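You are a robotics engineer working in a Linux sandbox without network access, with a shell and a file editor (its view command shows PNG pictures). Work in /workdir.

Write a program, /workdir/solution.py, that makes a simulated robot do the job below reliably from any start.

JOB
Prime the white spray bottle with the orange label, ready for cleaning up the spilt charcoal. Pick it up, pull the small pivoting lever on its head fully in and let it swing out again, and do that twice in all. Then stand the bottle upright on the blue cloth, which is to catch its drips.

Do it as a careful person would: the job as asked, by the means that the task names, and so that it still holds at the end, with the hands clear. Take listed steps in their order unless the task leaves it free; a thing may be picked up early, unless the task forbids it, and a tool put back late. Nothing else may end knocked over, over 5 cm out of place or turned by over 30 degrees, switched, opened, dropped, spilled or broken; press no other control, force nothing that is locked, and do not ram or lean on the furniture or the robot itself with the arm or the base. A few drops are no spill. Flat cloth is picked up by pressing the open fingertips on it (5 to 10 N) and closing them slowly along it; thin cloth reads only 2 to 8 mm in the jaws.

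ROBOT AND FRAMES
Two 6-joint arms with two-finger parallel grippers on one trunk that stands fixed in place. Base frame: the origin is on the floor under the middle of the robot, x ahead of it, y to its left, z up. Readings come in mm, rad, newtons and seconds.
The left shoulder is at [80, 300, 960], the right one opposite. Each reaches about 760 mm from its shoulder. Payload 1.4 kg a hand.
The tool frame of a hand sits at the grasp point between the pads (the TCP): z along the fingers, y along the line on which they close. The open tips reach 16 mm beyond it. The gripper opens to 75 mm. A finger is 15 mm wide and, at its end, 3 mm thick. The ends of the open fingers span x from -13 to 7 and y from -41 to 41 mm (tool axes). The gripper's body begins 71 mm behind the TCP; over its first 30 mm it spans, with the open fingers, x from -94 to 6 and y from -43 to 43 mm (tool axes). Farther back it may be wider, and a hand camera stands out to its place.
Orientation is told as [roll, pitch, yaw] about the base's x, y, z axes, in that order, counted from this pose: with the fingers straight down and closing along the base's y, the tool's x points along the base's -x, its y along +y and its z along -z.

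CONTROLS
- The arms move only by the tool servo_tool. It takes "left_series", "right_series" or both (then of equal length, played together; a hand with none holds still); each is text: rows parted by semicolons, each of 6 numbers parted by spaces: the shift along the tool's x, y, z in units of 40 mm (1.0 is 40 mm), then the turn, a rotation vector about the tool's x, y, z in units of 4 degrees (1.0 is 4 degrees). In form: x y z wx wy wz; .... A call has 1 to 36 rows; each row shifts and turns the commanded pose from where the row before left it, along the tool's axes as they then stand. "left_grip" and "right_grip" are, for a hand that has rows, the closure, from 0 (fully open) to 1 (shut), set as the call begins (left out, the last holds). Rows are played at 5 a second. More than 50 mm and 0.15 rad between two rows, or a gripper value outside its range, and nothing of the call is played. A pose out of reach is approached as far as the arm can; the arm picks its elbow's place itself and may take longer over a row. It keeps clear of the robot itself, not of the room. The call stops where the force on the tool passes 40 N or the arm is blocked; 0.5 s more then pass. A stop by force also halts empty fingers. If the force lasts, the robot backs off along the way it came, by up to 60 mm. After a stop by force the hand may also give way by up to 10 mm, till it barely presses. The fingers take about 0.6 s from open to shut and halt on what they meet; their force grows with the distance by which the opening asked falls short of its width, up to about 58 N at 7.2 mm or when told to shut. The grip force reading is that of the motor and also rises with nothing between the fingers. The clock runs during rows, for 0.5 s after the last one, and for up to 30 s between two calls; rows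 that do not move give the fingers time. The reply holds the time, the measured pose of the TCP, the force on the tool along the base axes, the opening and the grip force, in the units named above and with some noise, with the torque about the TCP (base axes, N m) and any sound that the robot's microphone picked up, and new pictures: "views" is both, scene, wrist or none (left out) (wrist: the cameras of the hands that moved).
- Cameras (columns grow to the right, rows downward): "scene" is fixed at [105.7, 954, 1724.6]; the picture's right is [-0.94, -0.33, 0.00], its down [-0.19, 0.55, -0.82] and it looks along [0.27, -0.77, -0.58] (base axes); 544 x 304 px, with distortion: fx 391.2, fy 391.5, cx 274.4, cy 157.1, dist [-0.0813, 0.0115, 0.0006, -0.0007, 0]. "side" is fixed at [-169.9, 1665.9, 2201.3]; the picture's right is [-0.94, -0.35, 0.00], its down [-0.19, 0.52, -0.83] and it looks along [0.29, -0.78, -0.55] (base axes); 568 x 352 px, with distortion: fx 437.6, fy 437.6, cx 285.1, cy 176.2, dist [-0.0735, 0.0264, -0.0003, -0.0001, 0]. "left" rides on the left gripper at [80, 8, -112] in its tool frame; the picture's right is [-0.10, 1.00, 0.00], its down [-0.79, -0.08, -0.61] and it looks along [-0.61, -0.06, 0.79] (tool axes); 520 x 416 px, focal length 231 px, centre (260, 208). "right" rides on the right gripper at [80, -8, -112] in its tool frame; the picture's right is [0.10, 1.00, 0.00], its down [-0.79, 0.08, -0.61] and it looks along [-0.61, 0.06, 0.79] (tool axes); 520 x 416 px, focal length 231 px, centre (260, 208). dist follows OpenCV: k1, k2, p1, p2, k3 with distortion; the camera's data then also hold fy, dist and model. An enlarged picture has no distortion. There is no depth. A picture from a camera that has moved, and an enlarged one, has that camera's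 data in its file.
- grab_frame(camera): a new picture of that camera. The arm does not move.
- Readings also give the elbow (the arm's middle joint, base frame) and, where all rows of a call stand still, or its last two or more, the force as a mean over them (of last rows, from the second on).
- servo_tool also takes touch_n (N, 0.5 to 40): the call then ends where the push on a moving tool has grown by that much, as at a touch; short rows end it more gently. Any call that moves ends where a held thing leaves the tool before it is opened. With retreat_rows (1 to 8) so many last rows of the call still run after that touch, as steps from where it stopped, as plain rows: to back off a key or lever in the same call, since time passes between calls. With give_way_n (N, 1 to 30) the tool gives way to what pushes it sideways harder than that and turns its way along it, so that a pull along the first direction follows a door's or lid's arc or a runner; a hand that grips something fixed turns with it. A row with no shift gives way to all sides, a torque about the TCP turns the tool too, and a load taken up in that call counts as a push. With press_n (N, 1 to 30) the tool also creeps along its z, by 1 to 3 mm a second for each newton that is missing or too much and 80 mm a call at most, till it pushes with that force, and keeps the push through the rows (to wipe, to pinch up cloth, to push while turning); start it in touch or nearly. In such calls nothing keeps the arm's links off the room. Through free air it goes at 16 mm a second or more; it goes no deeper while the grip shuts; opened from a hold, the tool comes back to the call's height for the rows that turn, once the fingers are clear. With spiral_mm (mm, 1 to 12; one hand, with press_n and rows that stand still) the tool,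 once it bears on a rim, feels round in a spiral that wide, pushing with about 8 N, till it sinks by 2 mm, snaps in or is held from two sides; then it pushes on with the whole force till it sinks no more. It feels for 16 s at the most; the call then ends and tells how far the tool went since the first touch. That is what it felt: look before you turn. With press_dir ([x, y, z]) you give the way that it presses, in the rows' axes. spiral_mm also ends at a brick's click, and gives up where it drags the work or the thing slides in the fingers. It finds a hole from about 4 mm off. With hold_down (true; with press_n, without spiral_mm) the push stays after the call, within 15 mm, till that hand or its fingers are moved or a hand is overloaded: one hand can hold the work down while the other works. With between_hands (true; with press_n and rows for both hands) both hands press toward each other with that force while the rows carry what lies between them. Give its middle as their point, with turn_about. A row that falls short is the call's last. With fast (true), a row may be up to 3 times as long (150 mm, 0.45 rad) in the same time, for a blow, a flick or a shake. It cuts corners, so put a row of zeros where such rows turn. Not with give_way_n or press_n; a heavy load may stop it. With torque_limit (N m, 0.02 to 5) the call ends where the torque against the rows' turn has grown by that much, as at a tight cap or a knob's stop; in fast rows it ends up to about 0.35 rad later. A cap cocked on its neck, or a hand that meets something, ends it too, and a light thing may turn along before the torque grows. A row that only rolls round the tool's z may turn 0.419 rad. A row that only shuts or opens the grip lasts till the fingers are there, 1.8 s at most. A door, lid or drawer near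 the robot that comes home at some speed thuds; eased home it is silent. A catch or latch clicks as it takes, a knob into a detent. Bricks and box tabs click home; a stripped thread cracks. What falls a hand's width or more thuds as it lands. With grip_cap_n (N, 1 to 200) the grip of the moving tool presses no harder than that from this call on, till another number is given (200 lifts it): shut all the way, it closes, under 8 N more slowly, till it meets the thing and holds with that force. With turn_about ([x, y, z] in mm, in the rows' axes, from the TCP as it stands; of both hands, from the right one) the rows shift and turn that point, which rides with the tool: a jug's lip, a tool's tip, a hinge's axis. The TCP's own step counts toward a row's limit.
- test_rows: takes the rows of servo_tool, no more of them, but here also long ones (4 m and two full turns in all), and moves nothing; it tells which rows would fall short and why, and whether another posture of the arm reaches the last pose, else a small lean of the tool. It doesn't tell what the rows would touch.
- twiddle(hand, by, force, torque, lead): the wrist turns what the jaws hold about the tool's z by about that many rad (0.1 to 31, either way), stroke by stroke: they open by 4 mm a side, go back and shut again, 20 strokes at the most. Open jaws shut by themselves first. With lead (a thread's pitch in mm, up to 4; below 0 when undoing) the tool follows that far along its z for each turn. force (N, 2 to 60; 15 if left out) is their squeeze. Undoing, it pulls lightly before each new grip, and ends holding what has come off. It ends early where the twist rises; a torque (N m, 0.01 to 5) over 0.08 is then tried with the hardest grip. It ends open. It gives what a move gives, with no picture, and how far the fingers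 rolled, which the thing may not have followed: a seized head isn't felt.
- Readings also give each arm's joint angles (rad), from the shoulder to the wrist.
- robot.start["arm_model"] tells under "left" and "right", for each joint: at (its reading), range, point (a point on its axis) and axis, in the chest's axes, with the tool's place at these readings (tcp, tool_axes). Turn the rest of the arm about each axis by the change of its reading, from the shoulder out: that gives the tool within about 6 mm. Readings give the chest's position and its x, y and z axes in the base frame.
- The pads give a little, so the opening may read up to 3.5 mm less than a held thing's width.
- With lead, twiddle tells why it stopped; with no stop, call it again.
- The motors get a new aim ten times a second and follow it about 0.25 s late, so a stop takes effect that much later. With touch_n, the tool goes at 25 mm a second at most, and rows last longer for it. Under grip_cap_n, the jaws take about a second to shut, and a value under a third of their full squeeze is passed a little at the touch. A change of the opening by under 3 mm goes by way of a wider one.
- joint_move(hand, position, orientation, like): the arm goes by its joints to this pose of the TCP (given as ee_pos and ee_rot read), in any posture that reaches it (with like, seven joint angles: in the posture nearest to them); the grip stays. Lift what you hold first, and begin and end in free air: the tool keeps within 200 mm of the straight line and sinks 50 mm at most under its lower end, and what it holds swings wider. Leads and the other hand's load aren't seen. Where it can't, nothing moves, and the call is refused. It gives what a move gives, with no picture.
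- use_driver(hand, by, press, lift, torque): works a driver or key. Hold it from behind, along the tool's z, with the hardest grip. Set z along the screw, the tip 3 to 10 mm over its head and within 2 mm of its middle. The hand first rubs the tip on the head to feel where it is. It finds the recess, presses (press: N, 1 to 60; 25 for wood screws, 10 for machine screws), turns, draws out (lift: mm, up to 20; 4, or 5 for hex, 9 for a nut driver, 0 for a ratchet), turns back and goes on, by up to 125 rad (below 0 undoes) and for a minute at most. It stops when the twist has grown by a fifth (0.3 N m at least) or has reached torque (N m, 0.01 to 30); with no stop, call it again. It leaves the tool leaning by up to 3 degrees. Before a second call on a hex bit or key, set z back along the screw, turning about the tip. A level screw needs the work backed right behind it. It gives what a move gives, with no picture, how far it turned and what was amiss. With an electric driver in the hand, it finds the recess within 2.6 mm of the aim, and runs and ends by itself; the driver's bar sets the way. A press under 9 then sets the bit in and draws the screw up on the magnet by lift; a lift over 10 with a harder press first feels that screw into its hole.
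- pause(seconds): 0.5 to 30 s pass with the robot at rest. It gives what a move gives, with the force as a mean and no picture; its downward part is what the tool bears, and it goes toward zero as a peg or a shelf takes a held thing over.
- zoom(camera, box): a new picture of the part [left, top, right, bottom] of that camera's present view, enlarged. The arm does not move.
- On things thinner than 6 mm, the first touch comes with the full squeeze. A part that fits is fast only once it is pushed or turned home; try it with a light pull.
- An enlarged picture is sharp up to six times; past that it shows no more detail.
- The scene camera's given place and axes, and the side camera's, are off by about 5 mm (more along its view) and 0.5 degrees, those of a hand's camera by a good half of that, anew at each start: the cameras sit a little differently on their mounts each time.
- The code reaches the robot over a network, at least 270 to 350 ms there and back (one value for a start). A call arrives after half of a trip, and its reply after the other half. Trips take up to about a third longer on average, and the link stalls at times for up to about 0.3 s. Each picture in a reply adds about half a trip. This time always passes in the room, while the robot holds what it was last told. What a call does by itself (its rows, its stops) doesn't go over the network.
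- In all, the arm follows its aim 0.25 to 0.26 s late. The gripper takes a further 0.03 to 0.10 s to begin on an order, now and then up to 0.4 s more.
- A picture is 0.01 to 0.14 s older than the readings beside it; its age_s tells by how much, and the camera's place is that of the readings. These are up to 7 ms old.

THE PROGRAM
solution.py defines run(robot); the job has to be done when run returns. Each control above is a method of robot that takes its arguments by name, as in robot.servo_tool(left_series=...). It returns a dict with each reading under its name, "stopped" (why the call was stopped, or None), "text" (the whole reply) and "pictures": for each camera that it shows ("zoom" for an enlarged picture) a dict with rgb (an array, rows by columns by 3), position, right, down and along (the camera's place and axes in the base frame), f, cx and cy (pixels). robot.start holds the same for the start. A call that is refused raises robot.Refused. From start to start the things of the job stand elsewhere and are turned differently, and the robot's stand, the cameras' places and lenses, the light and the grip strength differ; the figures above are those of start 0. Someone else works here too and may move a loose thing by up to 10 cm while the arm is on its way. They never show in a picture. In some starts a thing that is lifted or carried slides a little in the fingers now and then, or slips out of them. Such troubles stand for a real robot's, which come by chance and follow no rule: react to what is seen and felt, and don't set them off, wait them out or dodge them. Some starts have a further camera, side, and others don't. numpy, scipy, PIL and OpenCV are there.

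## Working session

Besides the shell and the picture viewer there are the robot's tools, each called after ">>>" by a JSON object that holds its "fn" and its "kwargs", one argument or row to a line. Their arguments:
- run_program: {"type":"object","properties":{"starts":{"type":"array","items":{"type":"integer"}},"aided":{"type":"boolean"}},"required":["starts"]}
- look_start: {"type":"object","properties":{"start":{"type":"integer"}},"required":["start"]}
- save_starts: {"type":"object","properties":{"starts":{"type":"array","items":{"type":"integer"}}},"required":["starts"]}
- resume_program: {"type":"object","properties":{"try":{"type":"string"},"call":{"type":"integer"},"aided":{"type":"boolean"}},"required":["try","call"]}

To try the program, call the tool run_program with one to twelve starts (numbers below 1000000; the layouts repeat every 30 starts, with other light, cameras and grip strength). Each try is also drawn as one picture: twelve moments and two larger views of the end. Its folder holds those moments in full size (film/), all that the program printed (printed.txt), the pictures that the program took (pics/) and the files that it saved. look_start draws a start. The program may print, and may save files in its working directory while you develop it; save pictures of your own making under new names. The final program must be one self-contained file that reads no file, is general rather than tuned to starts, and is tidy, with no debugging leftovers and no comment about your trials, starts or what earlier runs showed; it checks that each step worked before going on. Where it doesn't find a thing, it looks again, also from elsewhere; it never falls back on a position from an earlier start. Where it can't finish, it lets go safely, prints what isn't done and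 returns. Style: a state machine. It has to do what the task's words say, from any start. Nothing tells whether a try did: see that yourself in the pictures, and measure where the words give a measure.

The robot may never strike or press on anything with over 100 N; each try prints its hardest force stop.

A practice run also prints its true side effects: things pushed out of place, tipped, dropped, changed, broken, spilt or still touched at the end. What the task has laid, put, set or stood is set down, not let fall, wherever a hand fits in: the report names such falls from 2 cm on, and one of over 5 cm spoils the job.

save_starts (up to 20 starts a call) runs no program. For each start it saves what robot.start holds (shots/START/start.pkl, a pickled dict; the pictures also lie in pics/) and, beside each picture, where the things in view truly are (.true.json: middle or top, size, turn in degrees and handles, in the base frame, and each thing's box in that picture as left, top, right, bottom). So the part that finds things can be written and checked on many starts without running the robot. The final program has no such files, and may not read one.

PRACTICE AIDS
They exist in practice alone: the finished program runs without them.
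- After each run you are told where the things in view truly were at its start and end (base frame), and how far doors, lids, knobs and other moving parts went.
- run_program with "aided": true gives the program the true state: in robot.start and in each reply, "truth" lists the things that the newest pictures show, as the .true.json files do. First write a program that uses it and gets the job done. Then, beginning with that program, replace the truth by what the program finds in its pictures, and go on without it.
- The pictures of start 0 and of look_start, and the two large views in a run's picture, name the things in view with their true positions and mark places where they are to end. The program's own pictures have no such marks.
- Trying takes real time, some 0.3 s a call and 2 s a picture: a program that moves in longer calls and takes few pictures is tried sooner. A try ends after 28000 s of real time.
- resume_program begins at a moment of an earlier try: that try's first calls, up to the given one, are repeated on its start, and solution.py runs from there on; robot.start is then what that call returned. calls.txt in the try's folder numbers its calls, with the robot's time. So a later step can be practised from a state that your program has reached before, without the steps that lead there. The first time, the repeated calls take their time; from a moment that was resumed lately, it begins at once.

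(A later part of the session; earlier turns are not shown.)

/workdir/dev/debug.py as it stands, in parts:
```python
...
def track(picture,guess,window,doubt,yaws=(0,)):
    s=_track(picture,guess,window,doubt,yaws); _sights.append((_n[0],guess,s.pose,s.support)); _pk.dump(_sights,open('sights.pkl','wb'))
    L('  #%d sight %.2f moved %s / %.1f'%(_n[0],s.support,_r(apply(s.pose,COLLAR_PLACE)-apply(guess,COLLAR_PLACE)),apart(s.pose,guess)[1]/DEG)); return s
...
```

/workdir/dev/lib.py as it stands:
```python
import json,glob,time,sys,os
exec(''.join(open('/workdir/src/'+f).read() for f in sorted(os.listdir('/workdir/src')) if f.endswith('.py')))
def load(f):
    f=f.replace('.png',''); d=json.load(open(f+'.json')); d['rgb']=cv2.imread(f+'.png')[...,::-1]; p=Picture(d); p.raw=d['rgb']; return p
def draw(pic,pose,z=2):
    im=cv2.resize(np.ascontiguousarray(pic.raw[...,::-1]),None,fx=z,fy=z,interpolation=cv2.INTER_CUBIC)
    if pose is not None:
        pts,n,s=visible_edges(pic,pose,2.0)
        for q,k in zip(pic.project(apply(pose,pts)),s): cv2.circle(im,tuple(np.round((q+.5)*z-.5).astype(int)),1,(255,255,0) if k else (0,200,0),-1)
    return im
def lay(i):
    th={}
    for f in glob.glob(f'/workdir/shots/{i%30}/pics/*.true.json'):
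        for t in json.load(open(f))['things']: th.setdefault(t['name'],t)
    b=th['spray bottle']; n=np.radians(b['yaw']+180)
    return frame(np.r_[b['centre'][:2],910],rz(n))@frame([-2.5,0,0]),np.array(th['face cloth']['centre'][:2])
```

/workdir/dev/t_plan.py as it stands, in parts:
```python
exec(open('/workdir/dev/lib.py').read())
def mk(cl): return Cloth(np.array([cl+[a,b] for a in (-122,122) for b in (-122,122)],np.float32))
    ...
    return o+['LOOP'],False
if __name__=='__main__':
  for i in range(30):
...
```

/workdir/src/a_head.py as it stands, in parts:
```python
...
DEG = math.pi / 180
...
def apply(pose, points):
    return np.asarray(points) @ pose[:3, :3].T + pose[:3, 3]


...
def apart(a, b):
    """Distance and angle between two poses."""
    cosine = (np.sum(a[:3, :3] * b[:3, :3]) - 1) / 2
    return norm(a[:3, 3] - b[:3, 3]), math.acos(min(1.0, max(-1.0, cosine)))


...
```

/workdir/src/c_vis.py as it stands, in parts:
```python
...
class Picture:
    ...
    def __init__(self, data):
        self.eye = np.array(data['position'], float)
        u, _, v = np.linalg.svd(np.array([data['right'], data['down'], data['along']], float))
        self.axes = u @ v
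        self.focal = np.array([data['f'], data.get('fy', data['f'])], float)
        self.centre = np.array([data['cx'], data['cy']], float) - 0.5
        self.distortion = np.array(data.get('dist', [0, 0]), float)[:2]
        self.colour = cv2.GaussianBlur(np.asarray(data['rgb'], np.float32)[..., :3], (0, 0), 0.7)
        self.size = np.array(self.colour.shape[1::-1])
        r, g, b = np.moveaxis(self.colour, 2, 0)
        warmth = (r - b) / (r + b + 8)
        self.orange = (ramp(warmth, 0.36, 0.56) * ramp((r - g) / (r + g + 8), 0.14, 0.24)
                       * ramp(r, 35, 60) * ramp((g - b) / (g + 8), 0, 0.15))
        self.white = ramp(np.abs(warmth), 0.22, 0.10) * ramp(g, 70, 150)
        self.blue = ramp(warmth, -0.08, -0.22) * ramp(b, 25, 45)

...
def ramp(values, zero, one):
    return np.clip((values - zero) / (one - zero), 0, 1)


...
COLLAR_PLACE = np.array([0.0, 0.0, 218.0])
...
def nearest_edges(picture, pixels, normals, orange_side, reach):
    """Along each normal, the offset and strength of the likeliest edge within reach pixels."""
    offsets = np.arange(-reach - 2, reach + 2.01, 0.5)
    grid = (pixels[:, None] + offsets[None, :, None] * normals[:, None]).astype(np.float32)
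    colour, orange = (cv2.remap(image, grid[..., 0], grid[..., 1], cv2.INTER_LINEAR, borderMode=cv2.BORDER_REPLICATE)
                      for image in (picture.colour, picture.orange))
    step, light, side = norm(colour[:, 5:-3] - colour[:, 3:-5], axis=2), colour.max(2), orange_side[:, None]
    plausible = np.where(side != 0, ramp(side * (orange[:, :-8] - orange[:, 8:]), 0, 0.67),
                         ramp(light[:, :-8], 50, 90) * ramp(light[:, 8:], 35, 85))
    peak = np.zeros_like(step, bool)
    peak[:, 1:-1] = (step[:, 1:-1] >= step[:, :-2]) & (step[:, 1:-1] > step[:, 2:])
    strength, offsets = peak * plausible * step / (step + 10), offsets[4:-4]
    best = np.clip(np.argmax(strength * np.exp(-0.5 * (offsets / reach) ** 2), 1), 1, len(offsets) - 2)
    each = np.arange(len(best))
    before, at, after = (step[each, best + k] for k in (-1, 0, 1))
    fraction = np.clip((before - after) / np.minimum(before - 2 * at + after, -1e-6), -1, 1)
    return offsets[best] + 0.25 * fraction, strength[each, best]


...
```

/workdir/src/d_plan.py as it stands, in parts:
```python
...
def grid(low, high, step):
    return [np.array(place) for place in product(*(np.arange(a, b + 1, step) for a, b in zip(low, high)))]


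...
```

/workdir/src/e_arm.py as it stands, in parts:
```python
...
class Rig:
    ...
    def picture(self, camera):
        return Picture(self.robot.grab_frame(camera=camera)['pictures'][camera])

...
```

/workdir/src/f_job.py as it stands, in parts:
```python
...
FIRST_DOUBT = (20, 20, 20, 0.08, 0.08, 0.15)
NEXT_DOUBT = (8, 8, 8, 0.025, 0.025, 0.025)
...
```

```bash
cd /workdir/runs; cut -c1-190 015_start62/log.txt | head -50; ls 015_start62/pics | head -30
```

```text
READY bottle None cloth None
  #0 search 1 0.72 [546 -243 904 yaw 14 tilt -0.6 0.7]
  #0 search 1 0.92 [549 -244 904 yaw 12 tilt 0.0 0.8]
  #1 3s l 5 rows  [379 326 1013 yaw -128 dip 89.3 roll -0.5] open 75.1 74.9 F 9 0 3 0.1  
    TRUE [550.0, -242.0, 1045.0] -167.0 -0.0
  #2 7s l 12 rows  [319 310 1138 yaw 0 dip 9.7 roll 0.2] open 75.1 74.9 F 1 -1 2 0.1  
  #3 9s r 5 rows  [286 -327 1026 yaw 154 dip 89.4 roll 0.3] open 75.1 74.9 F -1 0 -3 0.1  
  #4 12s r 12 rows  [319 -311 1150 yaw -0 dip 10.4 roll -0.1] open 75.1 74.9 F -1 1 2 0.1  
SURVEY bottle [549 -244 904 yaw 12 tilt 0.0 0.8] cloth None
  #6 search 1 0.70 [546 -242 904 yaw 10 tilt -0.7 0.7]
  #6 search 1 0.91 [549 -243 904 yaw 13 tilt 0.1 0.7]
  #7 search 1 0.97 [549 -243 903 yaw 13 tilt 0.1 0.3]
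PICK bottle [549 -243 903 yaw 13 tilt 0.1 0.3] cloth 671 134
  #8 18s r 5 rows  [435 -268 1162 yaw 12 dip 6.9 roll -0.0] open 75.1 74.9 F -3 -0 -3 0.2  
  #9 sight 0.69 moved 2 -1 -3 / 3.5
     tcp in bottle [-118 7 262 yaw -4 dip 7.0 roll 0.2] bottle [551 -243 900 yaw 16 tilt -0.2 0.2]
  #10 20s r 4 rows  [494 -256 1158 yaw 16 dip 6.2 roll 0.1] open 75.1 74.9 F -5 -0 -2 0.1  
  #11 sight 0.53 moved 9 0 3 / 1.7
     tcp in bottle [-68 3 255 yaw 2 dip 6.2 roll -0.2] bottle [560 -241 903 yaw 14 tilt 0.1 -0.3]
  #12 22s r 1 rows  [502 -259 1161 yaw 15 dip 6.0 roll -0.2] open 75.1 74.9 F -3 -1 -3 0.0  
  #13 sight 0.56 moved -1 1 -0 / 1.2
     tcp in bottle [-60 -4 258 yaw 1 dip 5.8 roll -1.0] bottle [557 -238 903 yaw 13 tilt 0.4 -0.8]
  #14 24s r 3 rows  [530 -248 1158 yaw 14 dip 5.7 roll 0.7] open 75.1 74.9 F -7 -1 -3 0.0  
  #15 sight 0.26 moved 7 2 3 / 0.1
  SETBACK the right camera does not show the bottle where it was
RECOVER bottle [557 -238 903 yaw 13 tilt 0.4 -0.8] cloth 671 134
  #16 26s r 4 rows 0.0 [530 -248 1158 yaw 14 dip 5.7 roll 0.7] open 75.1 74.9 F -3 -0 -1 0.0  
  #17 29s r 9 rows  [418 -274 1167 yaw 13 dip 4.5 roll 0.7] open 75.1 74.9 F 2 1 2 0.1  
  #18 31s r 4 rows  [322 -309 1152 yaw 0 dip 9.6 roll 0.3] open 75.1 74.9 F 0 -1 -0 0.1  
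SURVEY bottle [557 -238 903 yaw 13 tilt 0.4 -0.8] cloth 671 134
  #20 search 1 0.71 [547 -243 904 yaw 14 tilt -0.7 0.8]
  #20 search 1 0.91 [549 -245 904 yaw 12 tilt 0.0 0.8]
  #21 search 1 0.95 [549 -243 903 yaw 13 tilt 0.0 0.3]
PICK bottle [549 -243 903 yaw 13 tilt 0.0 0.3] cloth 671 134
  #22 36s r 5 rows  [436 -268 1161 yaw 12 dip 7.0 roll 0.2] open 75.1 74.9 F -3 -0 -2 0.1  
  #23 sight 0.66 moved 4 -0 -3 / 3.5
     tcp in bottle [-119 7 263 yaw -4 dip 8.2 roll 0.1] bottle [558 -241 901 yaw 16 tilt -1.2 -0.4]
  #24 39s r 4 rows  [495 -258 1158 yaw 16 dip 4.8 roll -0.3] open 75.1 74.9 F -3 1 0 0.2  
  #25 sight 0.57 moved -0 -1 2 / 0.8
     tcp in bottle [-59 1 257 yaw 1 dip 6.0 roll -0.5] bottle [557 -241 903 yaw 15 tilt -1.1 -0.6]
  #26 41s r 2 rows  [523 -251 1158 yaw 15 dip 4.7 roll -0.3] open 75.1 74.9 F -4 -1 -3 0.1  
  #27 sight 0.30 moved 7 2 2 / 0.7
  SETBACK the right camera does not show the bottle where it was
RECOVER bottle [557 -241 903 yaw 15 tilt -1.1 -0.6] cloth 671 134
  #28 43s r 4 rows 0.0 [523 -251 1158 yaw 15 dip 4.7 roll -0.3] open 75.1 74.9 F -3 -0 -1 0.1  
  #29 46s r 9 rows  [412 -281 1165 yaw 15 dip 3.1 roll -0.1] open 75.1 74.9 F 3 0 2 0.1  
  #30 48s r 5 rows  [321 -310 1154 yaw 0 dip 9.2 roll 0.0] open 75.1 74.9 F 1 -1 1 0.0  
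SURVEY bottle [557 -241 903 yaw 15 tilt -1.1 -0.6] cloth 671 134
  #32 search 1 0.70 [546 -242 904 yaw 10 tilt -0.7 0.7]
  #32 search 1 0.91 [549 -244 904 yaw 13 tilt 0.1 0.7]
000_left.json
000_left.png
000_right.json
000_right.png
000_scene.json
000_scene.png
000_side.json
000_side.png
007_scene.json
007_scene.png
008_side.json
008_side.png
009_zoom.json
009_zoom.png
012_right.json
012_right.png
014_right.json
014_right.png
016_right.json
016_right.png
019_right.json
019_right.png
024_scene.json
024_scene.png
025_side.json
025_side.png
026_zoom.json
026_zoom.png
029_right.json
029_right.png
```

```bash
cd /workdir; cat > dev/t_sights.py <<'E'
exec(open('/workdir/dev/lib.py').read())
import pickle
def hand_pics(run):
    fs=sorted(glob.glob(f'/workdir/runs/{run}/pics/*_left.png')+glob.glob(f'/workdir/runs/{run}/pics/*_right.png'))
    return [f for f in fs if not os.path.basename(f).startswith('000')]
def sights(run):
    return list(zip(hand_pics(run),pickle.load(open(f'/workdir/runs/{run}/sights.pkl','rb'))))
if __name__=='__main__':
    run=sys.argv[1]; S=sights(run); ims=[]
    for k in map(int,sys.argv[2:]):
        f,(n,g,p,s)=S[k]; im=draw(load(f),p,1.5); cv2.putText(im,'%s #%d %.2f'%(os.path.basename(f),n,s),(5,20),0,0.6,(255,0,255),2); ims.append(im)
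    while len(ims)%2: ims.append(ims[0]*0)
    cv2.imwrite('/workdir/dev/v.png',np.vstack([np.hstack(ims[i:i+2]) for i in range(0,len(ims),2)]))
E
python3 dev/t_sights.py 015_start62 0 1 2 3
```

```text
(no output)
```

View /workdir/dev/v.png

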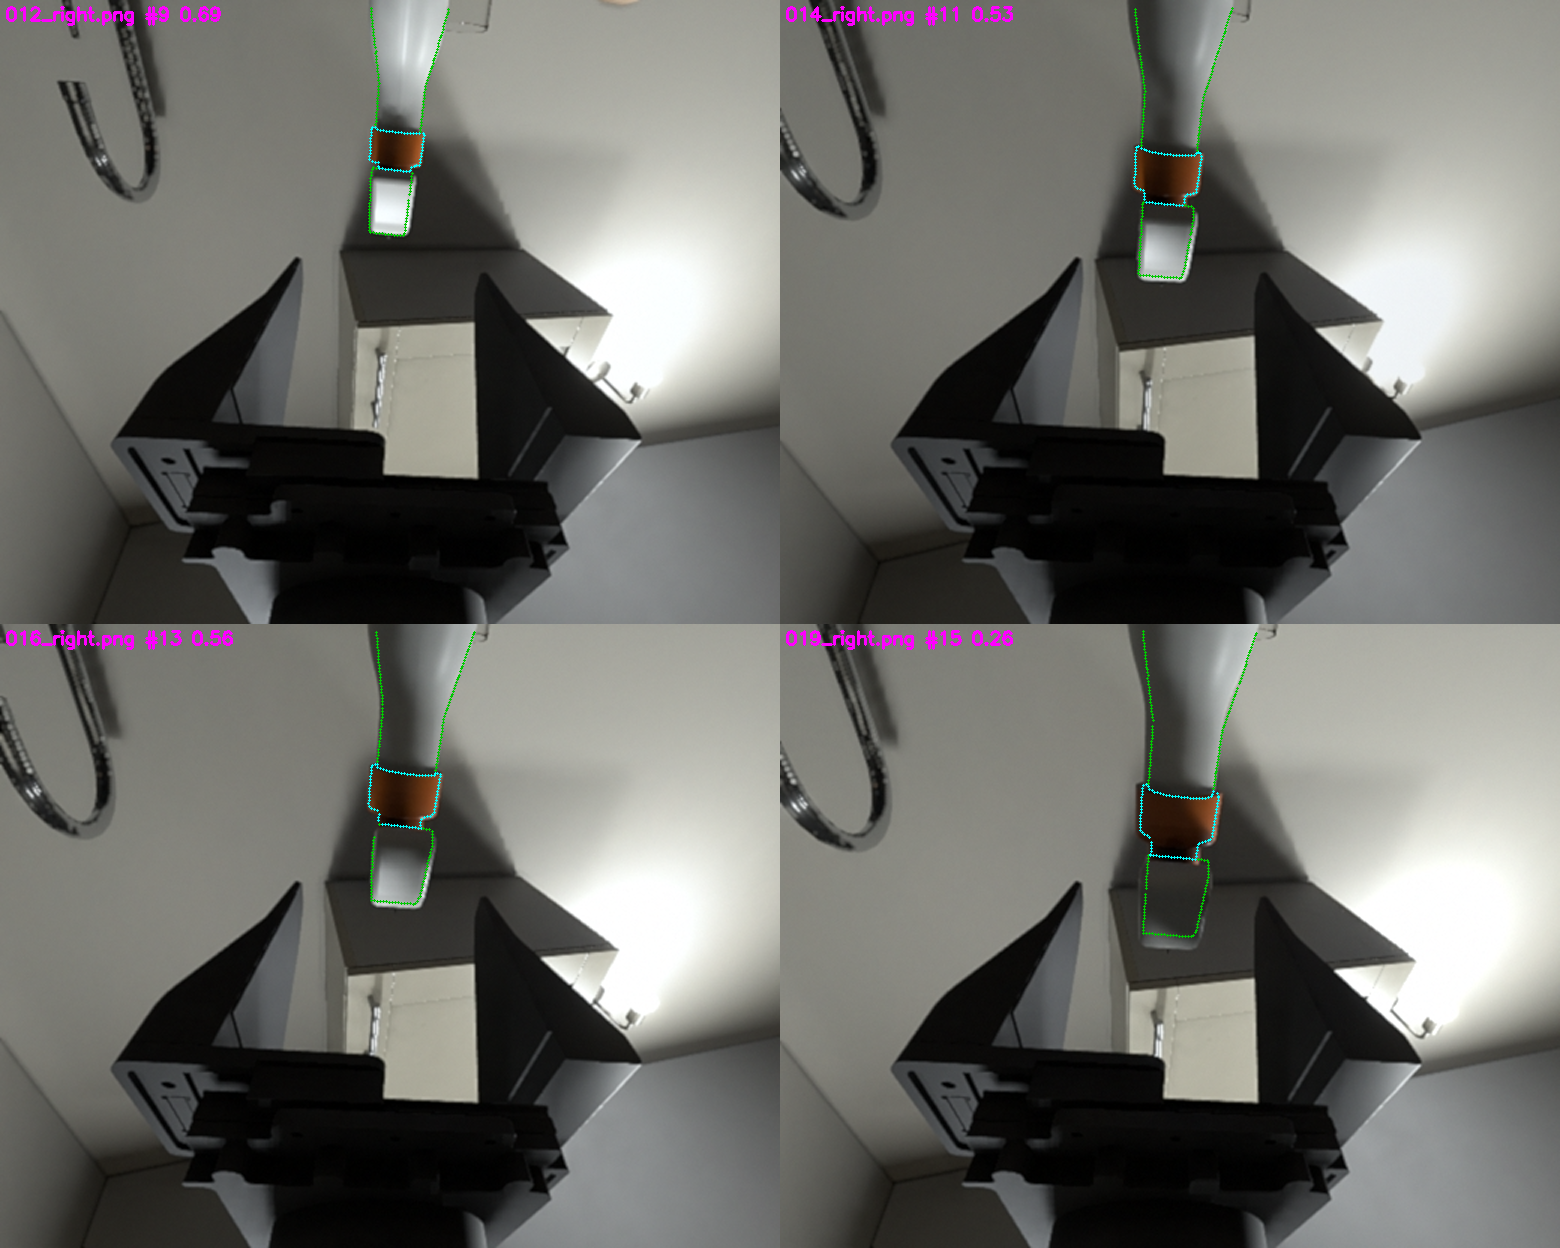

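```bash
cd /workdir; cat > /tmp/a.py <<'E'
exec(open('/workdir/dev/lib.py').read())
p=load('runs/015_start62/pics/019_right.png')
np.set_printoptions(linewidth=220)
for y in (60,95,120,135,150,175,200):
    print(y); 
    for c in range(3): print(p.raw[y,228:300:2,c])
im=p.raw[0:240,180:340].astype(float)
g=(np.clip(im/255*2,0,1)**0.6*255).astype(np.uint8)
o=np.dstack([p.orange[0:240,180:340]*255]*3).astype(np.uint8)
cv2.imwrite('dev/v.png',cv2.resize(np.hstack([g[...,::-1],o]),None,fx=3.5,fy=3.5,interpolation=cv2.INTER_NEAREST))
E
python3 /tmp/a.py
```

```text
60
[128 129 130 128 129 129 129 125  61  55  52  54  53  53  53  53  54  55  56  58  62  73  86  95 103 110 118 125 133 140 149 158 168 176 182 155]
[127 127 128 127 128 128 128 124  61  54  51  53  51  51  52  52  52  54  55  58  63  72  87  96 105 112 120 128 136 143 153 162 172 180 184 154]
[119 120 120 118 120 119 119 116  57  50  48  49  47  47  48  47  49  49  50  53  59  70  84  93 103 110 119 126 133 142 152 161 171 178 180 147]
95
[130 128 125 122 119 115 115  99  53  51  50  49  50  50  51  50  53  51  54  60  67  79  87  97 104 111 119 126 135 148 160 167 101  94  96  95]
[128 127 124 121 118 114 114  99  53  51  50  49  50  49  50  49  51  50  52  58  67  80  89  98 105 113 120 129 137 152 164 170 102  93  94  95]
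[122 120 117 114 111 107 107  93  49  47  46  44  44  45  46  44  47  46  48  54  63  77  86  96 103 110 118 127 134 149 162 167  97  87  89  88]
120
[126 120 112 108 101  52  51  48  48  47  48  46  45  46  45  46  45  43  45  46  51  60  70  80  91 101 108 115 124 135 144 153 161  81  50  52]
[126 118 112 107  98  37  30  26  24  23  23  23  21  22  22  23  22  20  23  24  26  32  36  42  49  54  57  61  67  74  79  88 107  60  47  49]
[120 113 107 102  91  28  19  13  11  11  10   9   7   8   9   9   9   8  11  10  11  14  16  17  20  23  25  27  31  37  43  54  81  48  42  46]
135
[116 105  92  86  79  50  49  44  43  41  38  38  37  40  38  39  37  36  38  40  43  43  45  45  48  54  69  87 113 139 156 161  63  46  47  48]
[116 104  92  84  73  34  28  23  22  20  18  18  17  19  17  16  16  16  18  18  22  21  22  21  24  27  38  50  68  83  94 112  45  44  45  46]
[111  99  86  80  68  27  19  13  11   8   6   6   5   7   5   5   5   5   6   6   9   8   9   8   9  11  20  29  42  54  63  87  37  40  42  43]
150
[78 67 59 50 46 43 44 44 49 42 28 21 13  9  6  5  4  3  5  7 11 15 29 45 70 91 73 43 43 43 42 42 42 43 44 43]
[77 66 58 48 44 42 42 43 45 33 15 10  6  3  2  1  0  0  2  2  4  4 17 30 52 70 61 40 42 42 40 40 41 42 42 41]
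[74 62 55 46 41 39 40 41 40 27  9  6  3  1  1  0  0  0  0  1  1  1 11 24 44 63 54 36 38 38 37 37 38 38 39 39]
175
[25 25 27 27 28 38 48 44 44 42 42 44 45 45 44 44 45 44 45 44 43 44 45 43 44 43 46 47 48 57 49 39 37 37 38 38]
[25 25 26 25 27 37 47 43 44 41 41 42 44 43 42 41 43 42 43 43 42 43 43 41 43 42 44 44 45 55 47 38 35 35 36 36]
[24 23 25 23 25 34 44 39 39 37 37 38 39 39 38 38 39 37 38 39 37 39 39 38 38 37 38 38 40 50 43 33 32 31 34 33]
200
[53 52 54 53 51 56 53 51 61 62 62 59 56 50 47 44 42 40 39 39 40 40 40 40 43 47 72 77 50 52 50 53 52 52 53 54]
[50 49 52 51 50 56 54 52 61 62 63 60 57 51 47 44 41 40 40 39 40 41 40 41 42 46 73 78 49 51 50 51 49 50 52 52]
[43 45 47 47 46 52 51 50 59 61 61 58 55 49 45 41 39 37 37 36 36 37 37 37 40 44 71 77 46 47 47 48 47 47 49 49]
```

View /workdir/dev/v.png

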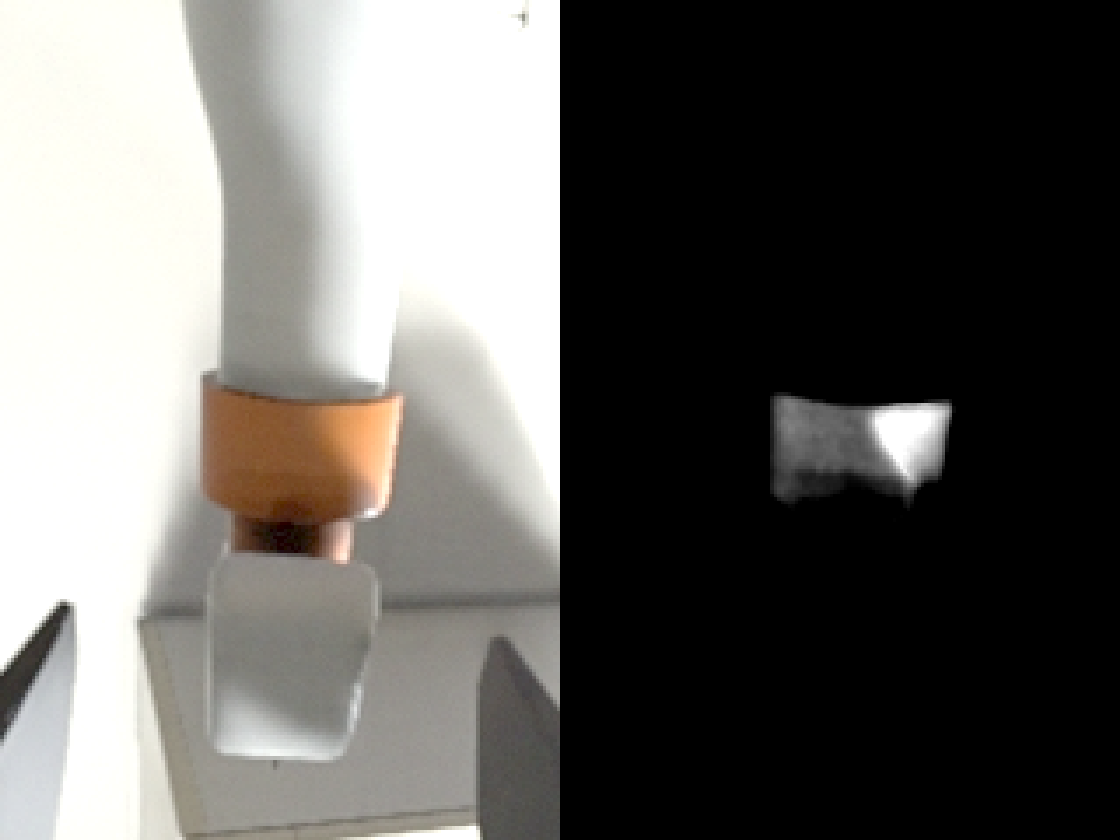

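```bash
cd /workdir; cat > dev/t_track.py <<'E'
exec(open('/workdir/dev/t_sights.py').read().split("if __name__")[0])
from multiprocessing import Pool
def one(run):
    out=[]; prev=None
    for f,(n,g,p,s) in sights(run):
        pic=load(f)
        first=prev is None or prev[0]!=f[-9:] or n-prev[1]>2
        chained=not first and apart(g,prev[3])[0]<0.01
        guess=prev[2] if chained else g
        if first and norm(apply(g,COLLAR_PLACE)-pic.eye)>200: r=track(pic,guess,60,FIRST_DOUBT,(0,-0.3,0.3))
        else: r=track(pic,guess,25,NEXT_DOUBT)
        d=apply(r.pose,COLLAR_PLACE)-apply(guess,COLLAR_PLACE)
        out.append((run,n,s,r.support,norm(d) if chained else np.nan,apart(r.pose,guess)[1]/DEG if chained else np.nan,norm(apply(r.pose,COLLAR_PLACE)-apply(p,COLLAR_PLACE))))
        prev=(f[-9:],n,r.pose,p)
    return out
if __name__=='__main__':
    runs=sorted(os.path.basename(os.path.dirname(f)) for pat in (sys.argv[1:] or ['01[35]*']) for f in glob.glob('/workdir/runs/%s/sights.pkl'%pat))
    R=Pool(os.cpu_count()).map(one,runs)
    for r in R:
        a=np.array([x[2:] for x in r]); print(r[0][0],len(r),'sup old %.2f new %.2f min %s'%(a[:,0].mean(),a[:,1].mean(),np.round(np.sort(a[:,1])[:3],2)),'jump %.1f max %.1f ang %.2f max %.1f'%(np.nanmean(a[:,2]),np.nanmax(a[:,2]),np.nanmean(a[:,3]),np.nanmax(a[:,3])),'diff max %.1f'%a[:,4].max())
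    a=np.array([x[2:] for r in R for x in r]); print('ALL',np.round(np.nanmean(a,0),3))
E
nproc; time python3 dev/t_track.py
```

```text
2
013_start30 17 sup old 0.72 new 0.72 min [0.53 0.57 0.57] jump 2.3 max 7.3 ang 0.65 max 1.2 diff max 0.1
013_start47 35 sup old 0.69 new 0.69 min [0.33 0.43 0.49] jump 1.7 max 4.1 ang 0.47 max 1.1 diff max 0.4
015_start61 24 sup old 0.73 new 0.74 min [0.52 0.55 0.55] jump 1.9 max 3.9 ang 0.74 max 2.0 diff max 0.1
015_start62 35 sup old 0.49 new 0.49 min [0.13 0.26 0.26] jump 4.5 max 14.0 ang 0.75 max 1.7 diff max 0.0
015_start63 14 sup old 0.74 new 0.74 min [0.62 0.66 0.69] jump 3.3 max 7.4 ang 0.40 max 1.0 diff max 0.2
015_start66 18 sup old 0.64 new 0.64 min [0.54 0.56 0.57] jump 3.3 max 12.5 ang 0.49 max 0.8 diff max 0.1
015_start68 45 sup old 0.71 new 0.71 min [0.08 0.53 0.53] jump 2.0 max 7.0 ang 0.60 max 1.4 diff max 2.2
015_start72 20 sup old 0.75 new 0.75 min [0.57 0.61 0.62] jump 2.1 max 5.0 ang 0.50 max 1.0 diff max 0.4
015_start81 22 sup old 0.70 new 0.70 min [0.53 0.56 0.57] jump 2.1 max 4.1 ang 0.77 max 1.8 diff max 0.5
015_start83 22 sup old 0.63 new 0.63 min [0.46 0.46 0.47] jump 1.8 max 4.5 ang 0.98 max 2.6 diff max 0.6
ALL [0.672 0.672 2.458 0.64  0.026]
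real	0m12.614s
user	0m23.598s
sys	0m0.303s
```

```bash
cd /workdir; cp src/c_vis.py /tmp/c_vis_old.py; python3 - <<'E'
s=open('src/c_vis.py').read()
s=s.replace("""        self.colour = cv2.GaussianBlur(np.asarray(data['rgb'], np.float32)[..., :3], (0, 0), 0.7)
        self.size = np.array(self.colour.shape[1::-1])
        r, g, b = np.moveaxis(self.colour, 2, 0)
""","""        colour = cv2.GaussianBlur(np.asarray(data['rgb'], np.float32)[..., :3], (0, 0), 0.7)
        self.tone = 20 * np.sqrt(colour + 5)
        self.size = np.array(colour.shape[1::-1])
        r, g, b = np.moveaxis(colour, 2, 0)
""")
s=s.replace("* ramp(r, 35, 60) * ramp((g - b) / (g + 8), 0, 0.15))","* ramp(r, 12, 26) * ramp((g - b) / (g + 8), 0, 0.15))")
s=s.replace("""    colour, orange = (cv2.remap(image, grid[..., 0], grid[..., 1], cv2.INTER_LINEAR, borderMode=cv2.BORDER_REPLICATE)
                      for image in (picture.colour, picture.orange))
    step, light, side = norm(colour[:, 5:-3] - colour[:, 3:-5], axis=2), colour.max(2), orange_side[:, None]
""","""    tone, orange = (cv2.remap(image, grid[..., 0], grid[..., 1], cv2.INTER_LINEAR, borderMode=cv2.BORDER_REPLICATE)
                    for image in (picture.tone, picture.orange))
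    step, light, side = norm(tone[:, 5:-3] - tone[:, 3:-5], axis=2), tone.max(2), orange_side[:, None]
""")
s=s.replace("ramp(light[:, :-8], 50, 90) * ramp(light[:, 8:], 35, 85))","ramp(light[:, :-8], 105, 140) * ramp(light[:, 8:], 85, 125))")
open('src/c_vis.py','w').write(s)
E
time python3 dev/t_track.py; cat dev/t_find.py
```

```text
013_start30 17 sup old 0.72 new 0.76 min [0.61 0.62 0.63] jump 2.5 max 6.5 ang 0.62 max 1.2 diff max 3.5
013_start47 35 sup old 0.69 new 0.73 min [0.52 0.56 0.6 ] jump 1.7 max 3.8 ang 0.51 max 1.1 diff max 20.7
015_start61 24 sup old 0.73 new 0.76 min [0.55 0.55 0.55] jump 1.6 max 5.3 ang 0.77 max 2.3 diff max 2.3
015_start62 35 sup old 0.49 new 0.64 min [0.38 0.45 0.46] jump 2.6 max 6.3 ang 1.12 max 1.9 diff max 18.6
015_start63 14 sup old 0.74 new 0.78 min [0.7  0.71 0.72] jump 3.2 max 7.2 ang 0.53 max 1.4 diff max 0.9
015_start66 18 sup old 0.64 new 0.68 min [0.53 0.59 0.63] jump 1.7 max 4.5 ang 0.50 max 0.9 diff max 11.3
015_start68 45 sup old 0.71 new 0.75 min [0.08 0.59 0.61] jump 1.9 max 6.7 ang 0.55 max 1.3 diff max 3.3
015_start72 20 sup old 0.75 new 0.78 min [0.63 0.64 0.64] jump 2.4 max 6.8 ang 0.69 max 1.2 diff max 3.7
015_start81 22 sup old 0.70 new 0.77 min [0.65 0.66 0.66] jump 1.8 max 3.1 ang 0.62 max 1.8 diff max 2.9
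015_start83 22 sup old 0.63 new 0.65 min [0.47 0.49 0.5 ] jump 1.9 max 4.5 ang 0.96 max 2.3 diff max 2.5
ALL [0.672 0.726 2.048 0.692 1.755]
exec(open('/workdir/dev/lib.py').read())
for i in range(40):
    B,cl=lay(i); o=[]
    for cam in ('scene','side'):
        p=load(f'shots/{i}/pics/000_{cam}'); t=time.time(); s=search(p,STANDING); c=find_cloth([p])
        o.append('%.2f %s %4.0f'%(s.support,np.round(s.pose[:2,3]-B[:2,3]),wrap(heading(s.pose[:,0])-heading(B[:,0]))/DEG) if s.pose is not None else None)
        o.append((np.round(c.middle-cl).tolist(),c.whole) if c else None)
    print(i,*o,'%.1f'%(time.time()-t))
real	0m12.784s
user	0m24.539s
sys	0m0.164s
```

```bash
cd /workdir; cat > dev/t_worst.py <<'E'
exec(open('/workdir/dev/t_sights.py').read().split("if __name__")[0])
res=[]
for run in sys.argv[1:]:
    best=[]
    for f,(n,g,p,s) in sights(run):
        pic=load(f); r=track(pic,g,25,NEXT_DOUBT); best.append((norm(apply(r.pose,COLLAR_PLACE)-apply(p,COLLAR_PLACE)),f,n,r,pic))
    best.sort(key=lambda b:-b[0])
    for d,f,n,r,pic in best[:2]:
        im=draw(pic,r.pose,1.5)[:420,130:650].copy(); cv2.putText(im,'%s #%d %.2f d%.0f'%(run,n,r.support,d),(5,410),0,0.6,(255,0,255),2); res.append(im)
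while len(res)%3: res.append(res[0]*0)
cv2.imwrite('/workdir/dev/v.png',np.vstack([np.hstack(res[i:i+3]) for i in range(0,len(res),3)]))
E
python3 dev/t_worst.py 013_start47 015_start62 015_start66; python3 dev/t_find.py | cut -c1-150
```

```text
0 0.87 [ 11. -17.]   -1 ([8.0, -2.0], True) 0.60 [ 12. -21.]   -3 ([12.0, -7.0], True) 0.4
1 0.97 [  4. -13.]   -2 ([2.0, 1.0], True) 0.62 [-1.  8.]   -8 ([1.0, 12.0], False) 0.3
2 0.91 [ 0. -9.]    2 ([-6.0, -10.0], False) 0.70 [ 3. -5.]   -4 ([-0.0, 3.0], True) 0.3
3 0.88 [ 2. -2.]    0 ([-2.0, -4.0], True) 0.95 [ 1. -3.]   -0 ([-3.0, -37.0], False) 0.4
4 0.85 [10. -1.]   -1 ([9.0, -4.0], True) 0.97 [4. 3.]   -0 ([1.0, 3.0], True) 0.5
5 0.75 [15. -9.]   -1 ([11.0, 10.0], True) 0.71 [ 14. -16.]   -4 ([10.0, -0.0], True) 0.4
6 0.99 [-6. -5.]   -0 ([-3.0, -22.0], False) 0.80 [ 3. -3.]    1 ([2.0, -4.0], True) 0.6
7 0.84 [-4.  5.]   -4 ([-10.0, 15.0], False) 0.55 [4. 8.]  -13 ([-0.0, 13.0], False) 0.4
8 0.95 [-6.  2.]    2 ([-6.0, 1.0], True) 0.86 [-0.  9.]    1 ([-2.0, 8.0], False) 0.2
9 0.98 [ 5. -7.]   -2 ([3.0, -1.0], True) 0.96 [-5.  3.]   -2 ([-6.0, 9.0], False) 0.4
10 0.75 [-2. -9.]    8 ([-3.0, -6.0], False) 0.54 [-14.  -6.]    9 ([-16.0, -3.0], False) 0.2
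11 0.91 [ -6. -14.]    1 ([-1.0, -7.0], True) 0.59 [-4. -5.]   16 ([-2.0, -3.0], True) 0.2
12 0.89 [-2. 24.]    0 ([-1.0, 28.0], True) 0.91 [-2. -9.]   -0 ([-5.0, -11.0], True) 0.6
13 0.96 [9. 3.]   -1 ([9.0, 1.0], True) 0.93 [-4.  5.]    0 ([-1.0, 6.0], True) 0.3
14 0.97 [-0. -3.]    0 ([4.0, -2.0], True) 0.88 [4. 1.]   -0 ([5.0, -1.0], False) 0.3
15 0.96 [5. 7.]    2 ([2.0, -5.0], True) 0.96 [1. 3.]    1 ([5.0, 2.0], True) 0.4
16 0.96 [ 3. -7.]    1 ([18.0, -3.0], False) 0.85 [4. 8.]    0 ([19.0, 7.0], False) 0.6
17 0.94 [12.  4.]   -0 ([11.0, -1.0], True) 0.85 [-5. -2.]    2 ([-1.0, -1.0], True) 0.4
18 0.77 [4. 1.]   -0 ([42.0, -6.0], False) 0.95 [ 5. -4.]   -1 ([3.0, -42.0], False) 0.6
19 0.96 [-4.  2.]    3 ([-7.0, 0.0], True) 0.92 [0. 2.]   -1 ([-4.0, -7.0], True) 0.5
20 0.82 [-6. -1.]    1 ([-2.0, -5.0], True) 0.96 [-3.  7.]    1 ([-2.0, 5.0], True) 0.4
21 0.88 [-5. -1.]   -0 ([-9.0, -3.0], True) 0.73 [ 2. -6.]   -1 ([5.0, 3.0], False) 0.4
22 0.91 [13.  0.]   -2 ([11.0, -1.0], True) 0.98 [-5. -8.]   -2 ([-6.0, -7.0], True) 0.3
23 0.86 [8. 2.]    0 ([10.0, 5.0], True) 0.87 [ 4. -2.]    1 ([10.0, 0.0], True) 0.3
24 0.91 [  1. -24.]    1 ([-4.0, -28.0], False) 0.83 [10.  3.]    1 ([9.0, 2.0], True) 0.2
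25 0.90 [-11. -17.]   -2 ([-9.0, -4.0], True) 0.65 [-4. -8.]   -3 ([-3.0, 4.0], True) 0.4
26 0.82 [  1. -20.]   -3 ([-2.0, -42.0], False) 0.88 [  2. -10.]    1 ([14.0, -3.0], True) 0.4
27 0.83 [-2. -7.]   -0 ([-1.0, -7.0], True) 0.91 [-1. -5.]    1 ([-2.0, -10.0], True) 0.2
28 0.87 [-2. -7.]    1 ([-5.0, -11.0], True) 0.97 [ 0. -2.]   -0 ([2.0, -1.0], True) 0.3
29 0.84 [ 0. -9.]   -1 ([-5.0, -0.0], True) 0.78 [0. 5.]   -1 ([-4.0, 4.0], True) 0.5
30 0.90 [ 19. -30.]   -4 ([23.0, -15.0], False) 0.53 [-4. 18.]   10 ([-5.0, 23.0], True) 0.4
31 0.96 [ 13. -21.]   -2 ([23.0, -28.0], False) 0.87 [2. 3.]    1 ([1.0, 7.0], True) 0.5
32 0.77 [ 24. -28.]   -0 ([17.0, -7.0], False) 0.55 [  2. -12.]   -8 ([4.0, -2.0], True) 0.3
33 0.90 [ 5. -5.]    0 ([2.0, -8.0], True) 0.93 [ 1. -8.]   -1 ([-0.0, -3.0], True) 0.4
34 0.97 [11. -7.]    1 ([10.0, -0.0], True) 0.84 [-2. -2.]    0 ([-6.0, -9.0], True) 0.2
35 0.94 [-5. -3.]   -1 ([-11.0, -2.0], True) 0.93 [ 13. -13.]    0 ([13.0, -4.0], True) 0.5
36 0.98 [ -6. -23.]   -1 ([-2.0, -10.0], True) 0.89 [3. 5.]    0 ([2.0, 5.0], True) 0.4
37 0.96 [ 4. -8.]   -2 ([-3.0, -2.0], True) 0.79 [-0. -4.]   -5 ([-1.0, 1.0], False) 0.4
38 0.86 [  3. -10.]    2 ([4.0, -6.0], True) 0.69 [ 6. -9.]    4 ([6.0, -4.0], True) 0.2
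39 0.91 [13.  1.]   -0 ([11.0, 0.0], True) 0.99 [ 2. -1.]   -1 ([3.0, 7.0], True) 0.5
```

View /workdir/dev/v.png

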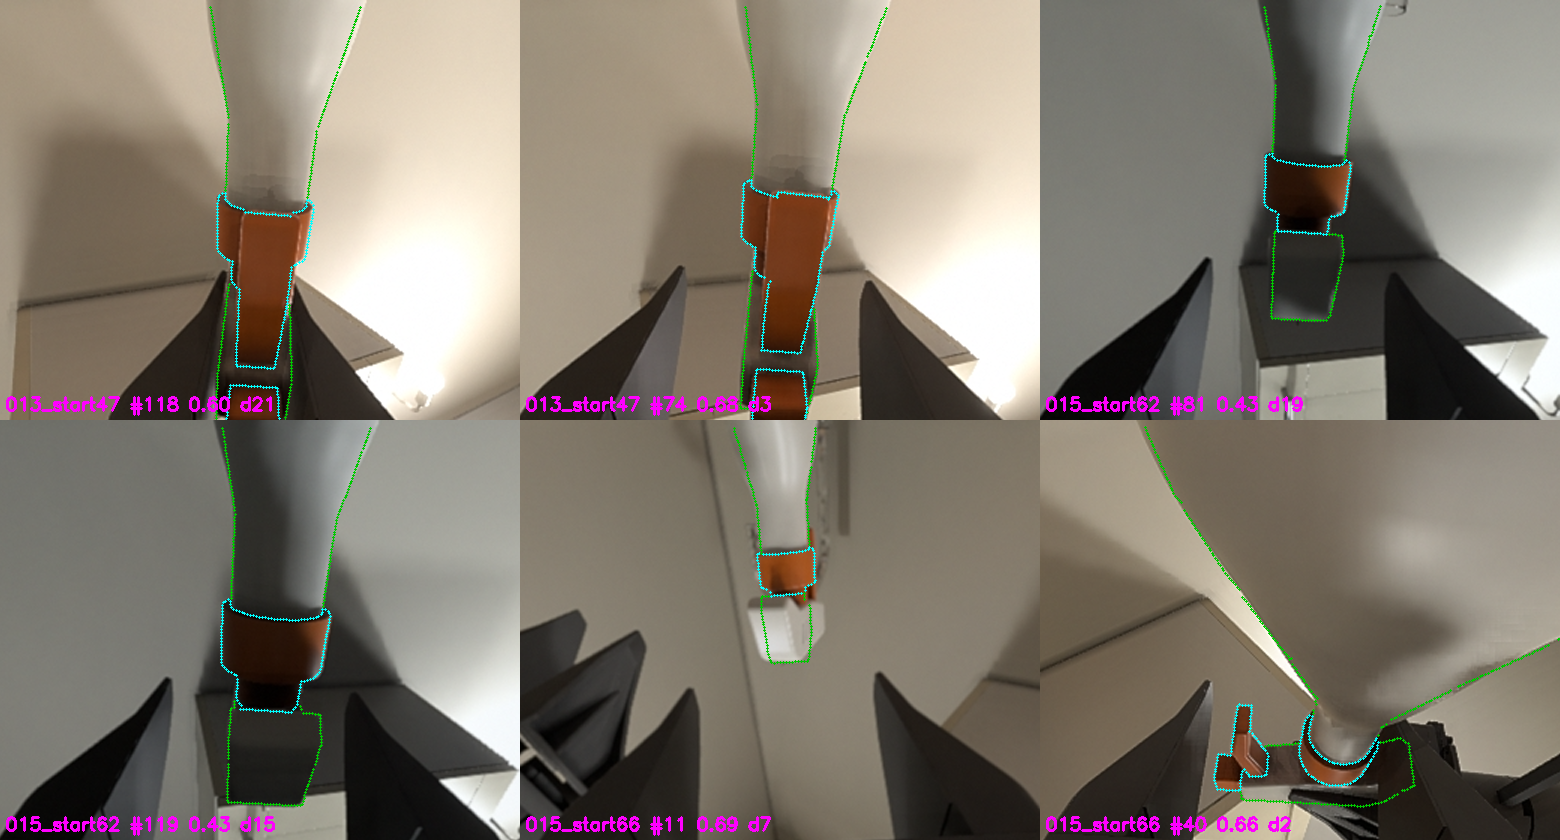

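```bash
cd /workdir; cut -c1-170 runs/015_start66/log.txt | sed -n 1,48p; python3 dev/t_sights.py 015_start66 0 1 2 3 4 5
```

```text
READY bottle None cloth None
  #0 search 1 0.76 [416 -242 904 yaw -23 tilt 0.3 0.8]
  #0 search 1 0.88 [417 -225 911 yaw -24 tilt -0.3 0.2]
  #1 2s l 2 rows  [286 329 1032 yaw 113 dip 89.6 roll 0.4] open 75.0 74.7 F 3 -1 3 0.0  
    TRUE [411.0, -227.0, 1045.0] 156.0 -0.0
  #2 6s l 12 rows  [319 312 1152 yaw -0 dip 10.3 roll 0.2] open 75.0 74.7 F 1 -1 1 0.0  
  #3 7s r 2 rows  [216 -489 1033 yaw 59 dip 89.7 roll 0.3] open 75.0 74.7 F -2 4 -3 0.0  
  #4 10s r 14 rows  [320 -311 1149 yaw -0 dip 10.4 roll -0.1] open 75.0 74.7 F -0 -2 3 0.1  
SURVEY bottle [417 -225 911 yaw -24 tilt -0.3 0.2] cloth None
  #6 search 1 0.81 [416 -243 904 yaw -25 tilt 0.3 0.8]
  #6 search 1 0.89 [417 -226 912 yaw -24 tilt -0.4 0.3]
  #7 search 1 0.86 [417 -228 913 yaw -24 tilt -0.3 0.4]
PICK bottle [417 -228 913 yaw -24 tilt -0.3 0.4] cloth 531 130
  #8 18s l 20 rows  [316 -165 1172 yaw -29 dip 6.0 roll 0.5] open 75.0 74.7 F -1 3 -1 0.0  
  #9 sight 0.76 moved -4 -2 -5 / 14.5
     tcp in bottle [-113 -11 268 yaw 9 dip 8.1 roll 2.0] bottle [416 -238 909 yaw -38 tilt -1.1 2.3]
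  #10 20s l 4 rows  [328 -157 1167 yaw -44 dip 3.7 roll -1.6] open 75.0 74.7 F 0 -4 2 0.1  
  #11 sight 0.65 moved -8 10 0 / 0.8
     tcp in bottle [-97 1 263 yaw -5 dip 6.3 roll 0.0] bottle [407 -231 909 yaw -38 tilt -0.8 3.0]
  #12 22s l 3 rows  [357 -173 1167 yaw -43 dip 3.0 roll -1.9] open 75.0 74.7 F -4 6 -3 0.1  
  #13 sight 0.54 moved 8 -6 1 / 0.3
     tcp in bottle [-74 7 260 yaw -5 dip 5.5 roll -0.4] bottle [415 -236 910 yaw -38 tilt -0.8 2.8]
  #14 24s l 1 rows  [368 -183 1168 yaw -43 dip 2.8 roll -1.9] open 75.0 74.7 F -4 5 -3 0.0  
  #15 sight 0.62 moved 1 -1 0 / 0.5
     tcp in bottle [-60 6 261 yaw -6 dip 5.2 roll -0.6] bottle [417 -237 910 yaw -38 tilt -0.9 2.6]
  #16 26s l 3 rows  [389 -206 1166 yaw -43 dip 3.2 roll -1.3] open 75.0 74.7 F -6 9 -4 0.0  
  #17 sight 0.70 moved 0 2 -0 / 0.8
     tcp in bottle [-30 -1 258 yaw -6 dip 6.0 roll 0.3] bottle [417 -236 910 yaw -37 tilt -0.9 3.1]
  #18 27s l 1 rows  [390 -204 1166 yaw -43 dip 3.2 roll -1.4] open 75.0 74.7 F -1 2 2 0.1  
  #19 sight 0.70 moved 0 -0 -0 / 0.6
     tcp in bottle [-29 1 258 yaw -6 dip 6.0 roll 0.2] bottle [418 -236 910 yaw -36 tilt -1.0 3.0]
  #20 29s l 1 rows  [392 -203 1163 yaw -41 dip 3.4 roll -1.3] open 75.0 74.7 F -0 0 2 0.1  
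  #21 sight 0.68 moved -1 -0 0 / 0.1
     tcp in bottle [-28 4 255 yaw -5 dip 6.2 roll 0.4] bottle [417 -237 910 yaw -36 tilt -1.1 3.2]
  #22 31s l 3 rows  [415 -226 1157 yaw -41 dip 3.0 roll -1.6] open 75.0 74.7 F -4 7 -4 0.0  
  #23 sight 0.63 moved 1 2 -1 / 0.6
     tcp in bottle [4 -2 247 yaw -5 dip 5.3 roll 0.3] bottle [416 -235 909 yaw -36 tilt -0.5 3.0]
  #24 32s l 1 rows  [416 -225 1160 yaw -42 dip 3.8 roll -2.0] open 75.0 74.7 F -5 11 -5 0.2  
  #25 sight 0.56 moved -0 0 -0 / 0.2
     tcp in bottle [5 -1 251 yaw -5 dip 6.2 roll -0.2] bottle [415 -234 909 yaw -36 tilt -0.6 2.9]
  #26 35s l 4 rows 1.0 [416 -225 1161 yaw -42 dip 3.9 roll -2.0] open 24.0 74.7 F -1 1 -0 57.3  
    TRUE [413.0, -227.0, 1045.0] 141.0 -0.0
LIFT bottle [415 -234 909 yaw -36 tilt -0.6 2.9] cloth 531 130
  #27 43s l 35 rows  [527 112 1195 yaw -49 dip 5.0 roll -2.9] open 23.9 74.7 F -1 0 -9 58.3  
    TRUE [525.0, 108.0, 1072.0] 132.0 -0.0
     err 0 1 -12 1.6 lead 79 14.3 model 12.8 margin 0.85
  #28 sight 0.66 moved 3 0 -6 / 1.3
     tcp in bottle [3 -3 257 yaw -0 dip 4.8 roll -0.2] bottle [517 108 938 yaw -49 tilt 2.3 1.6]
```

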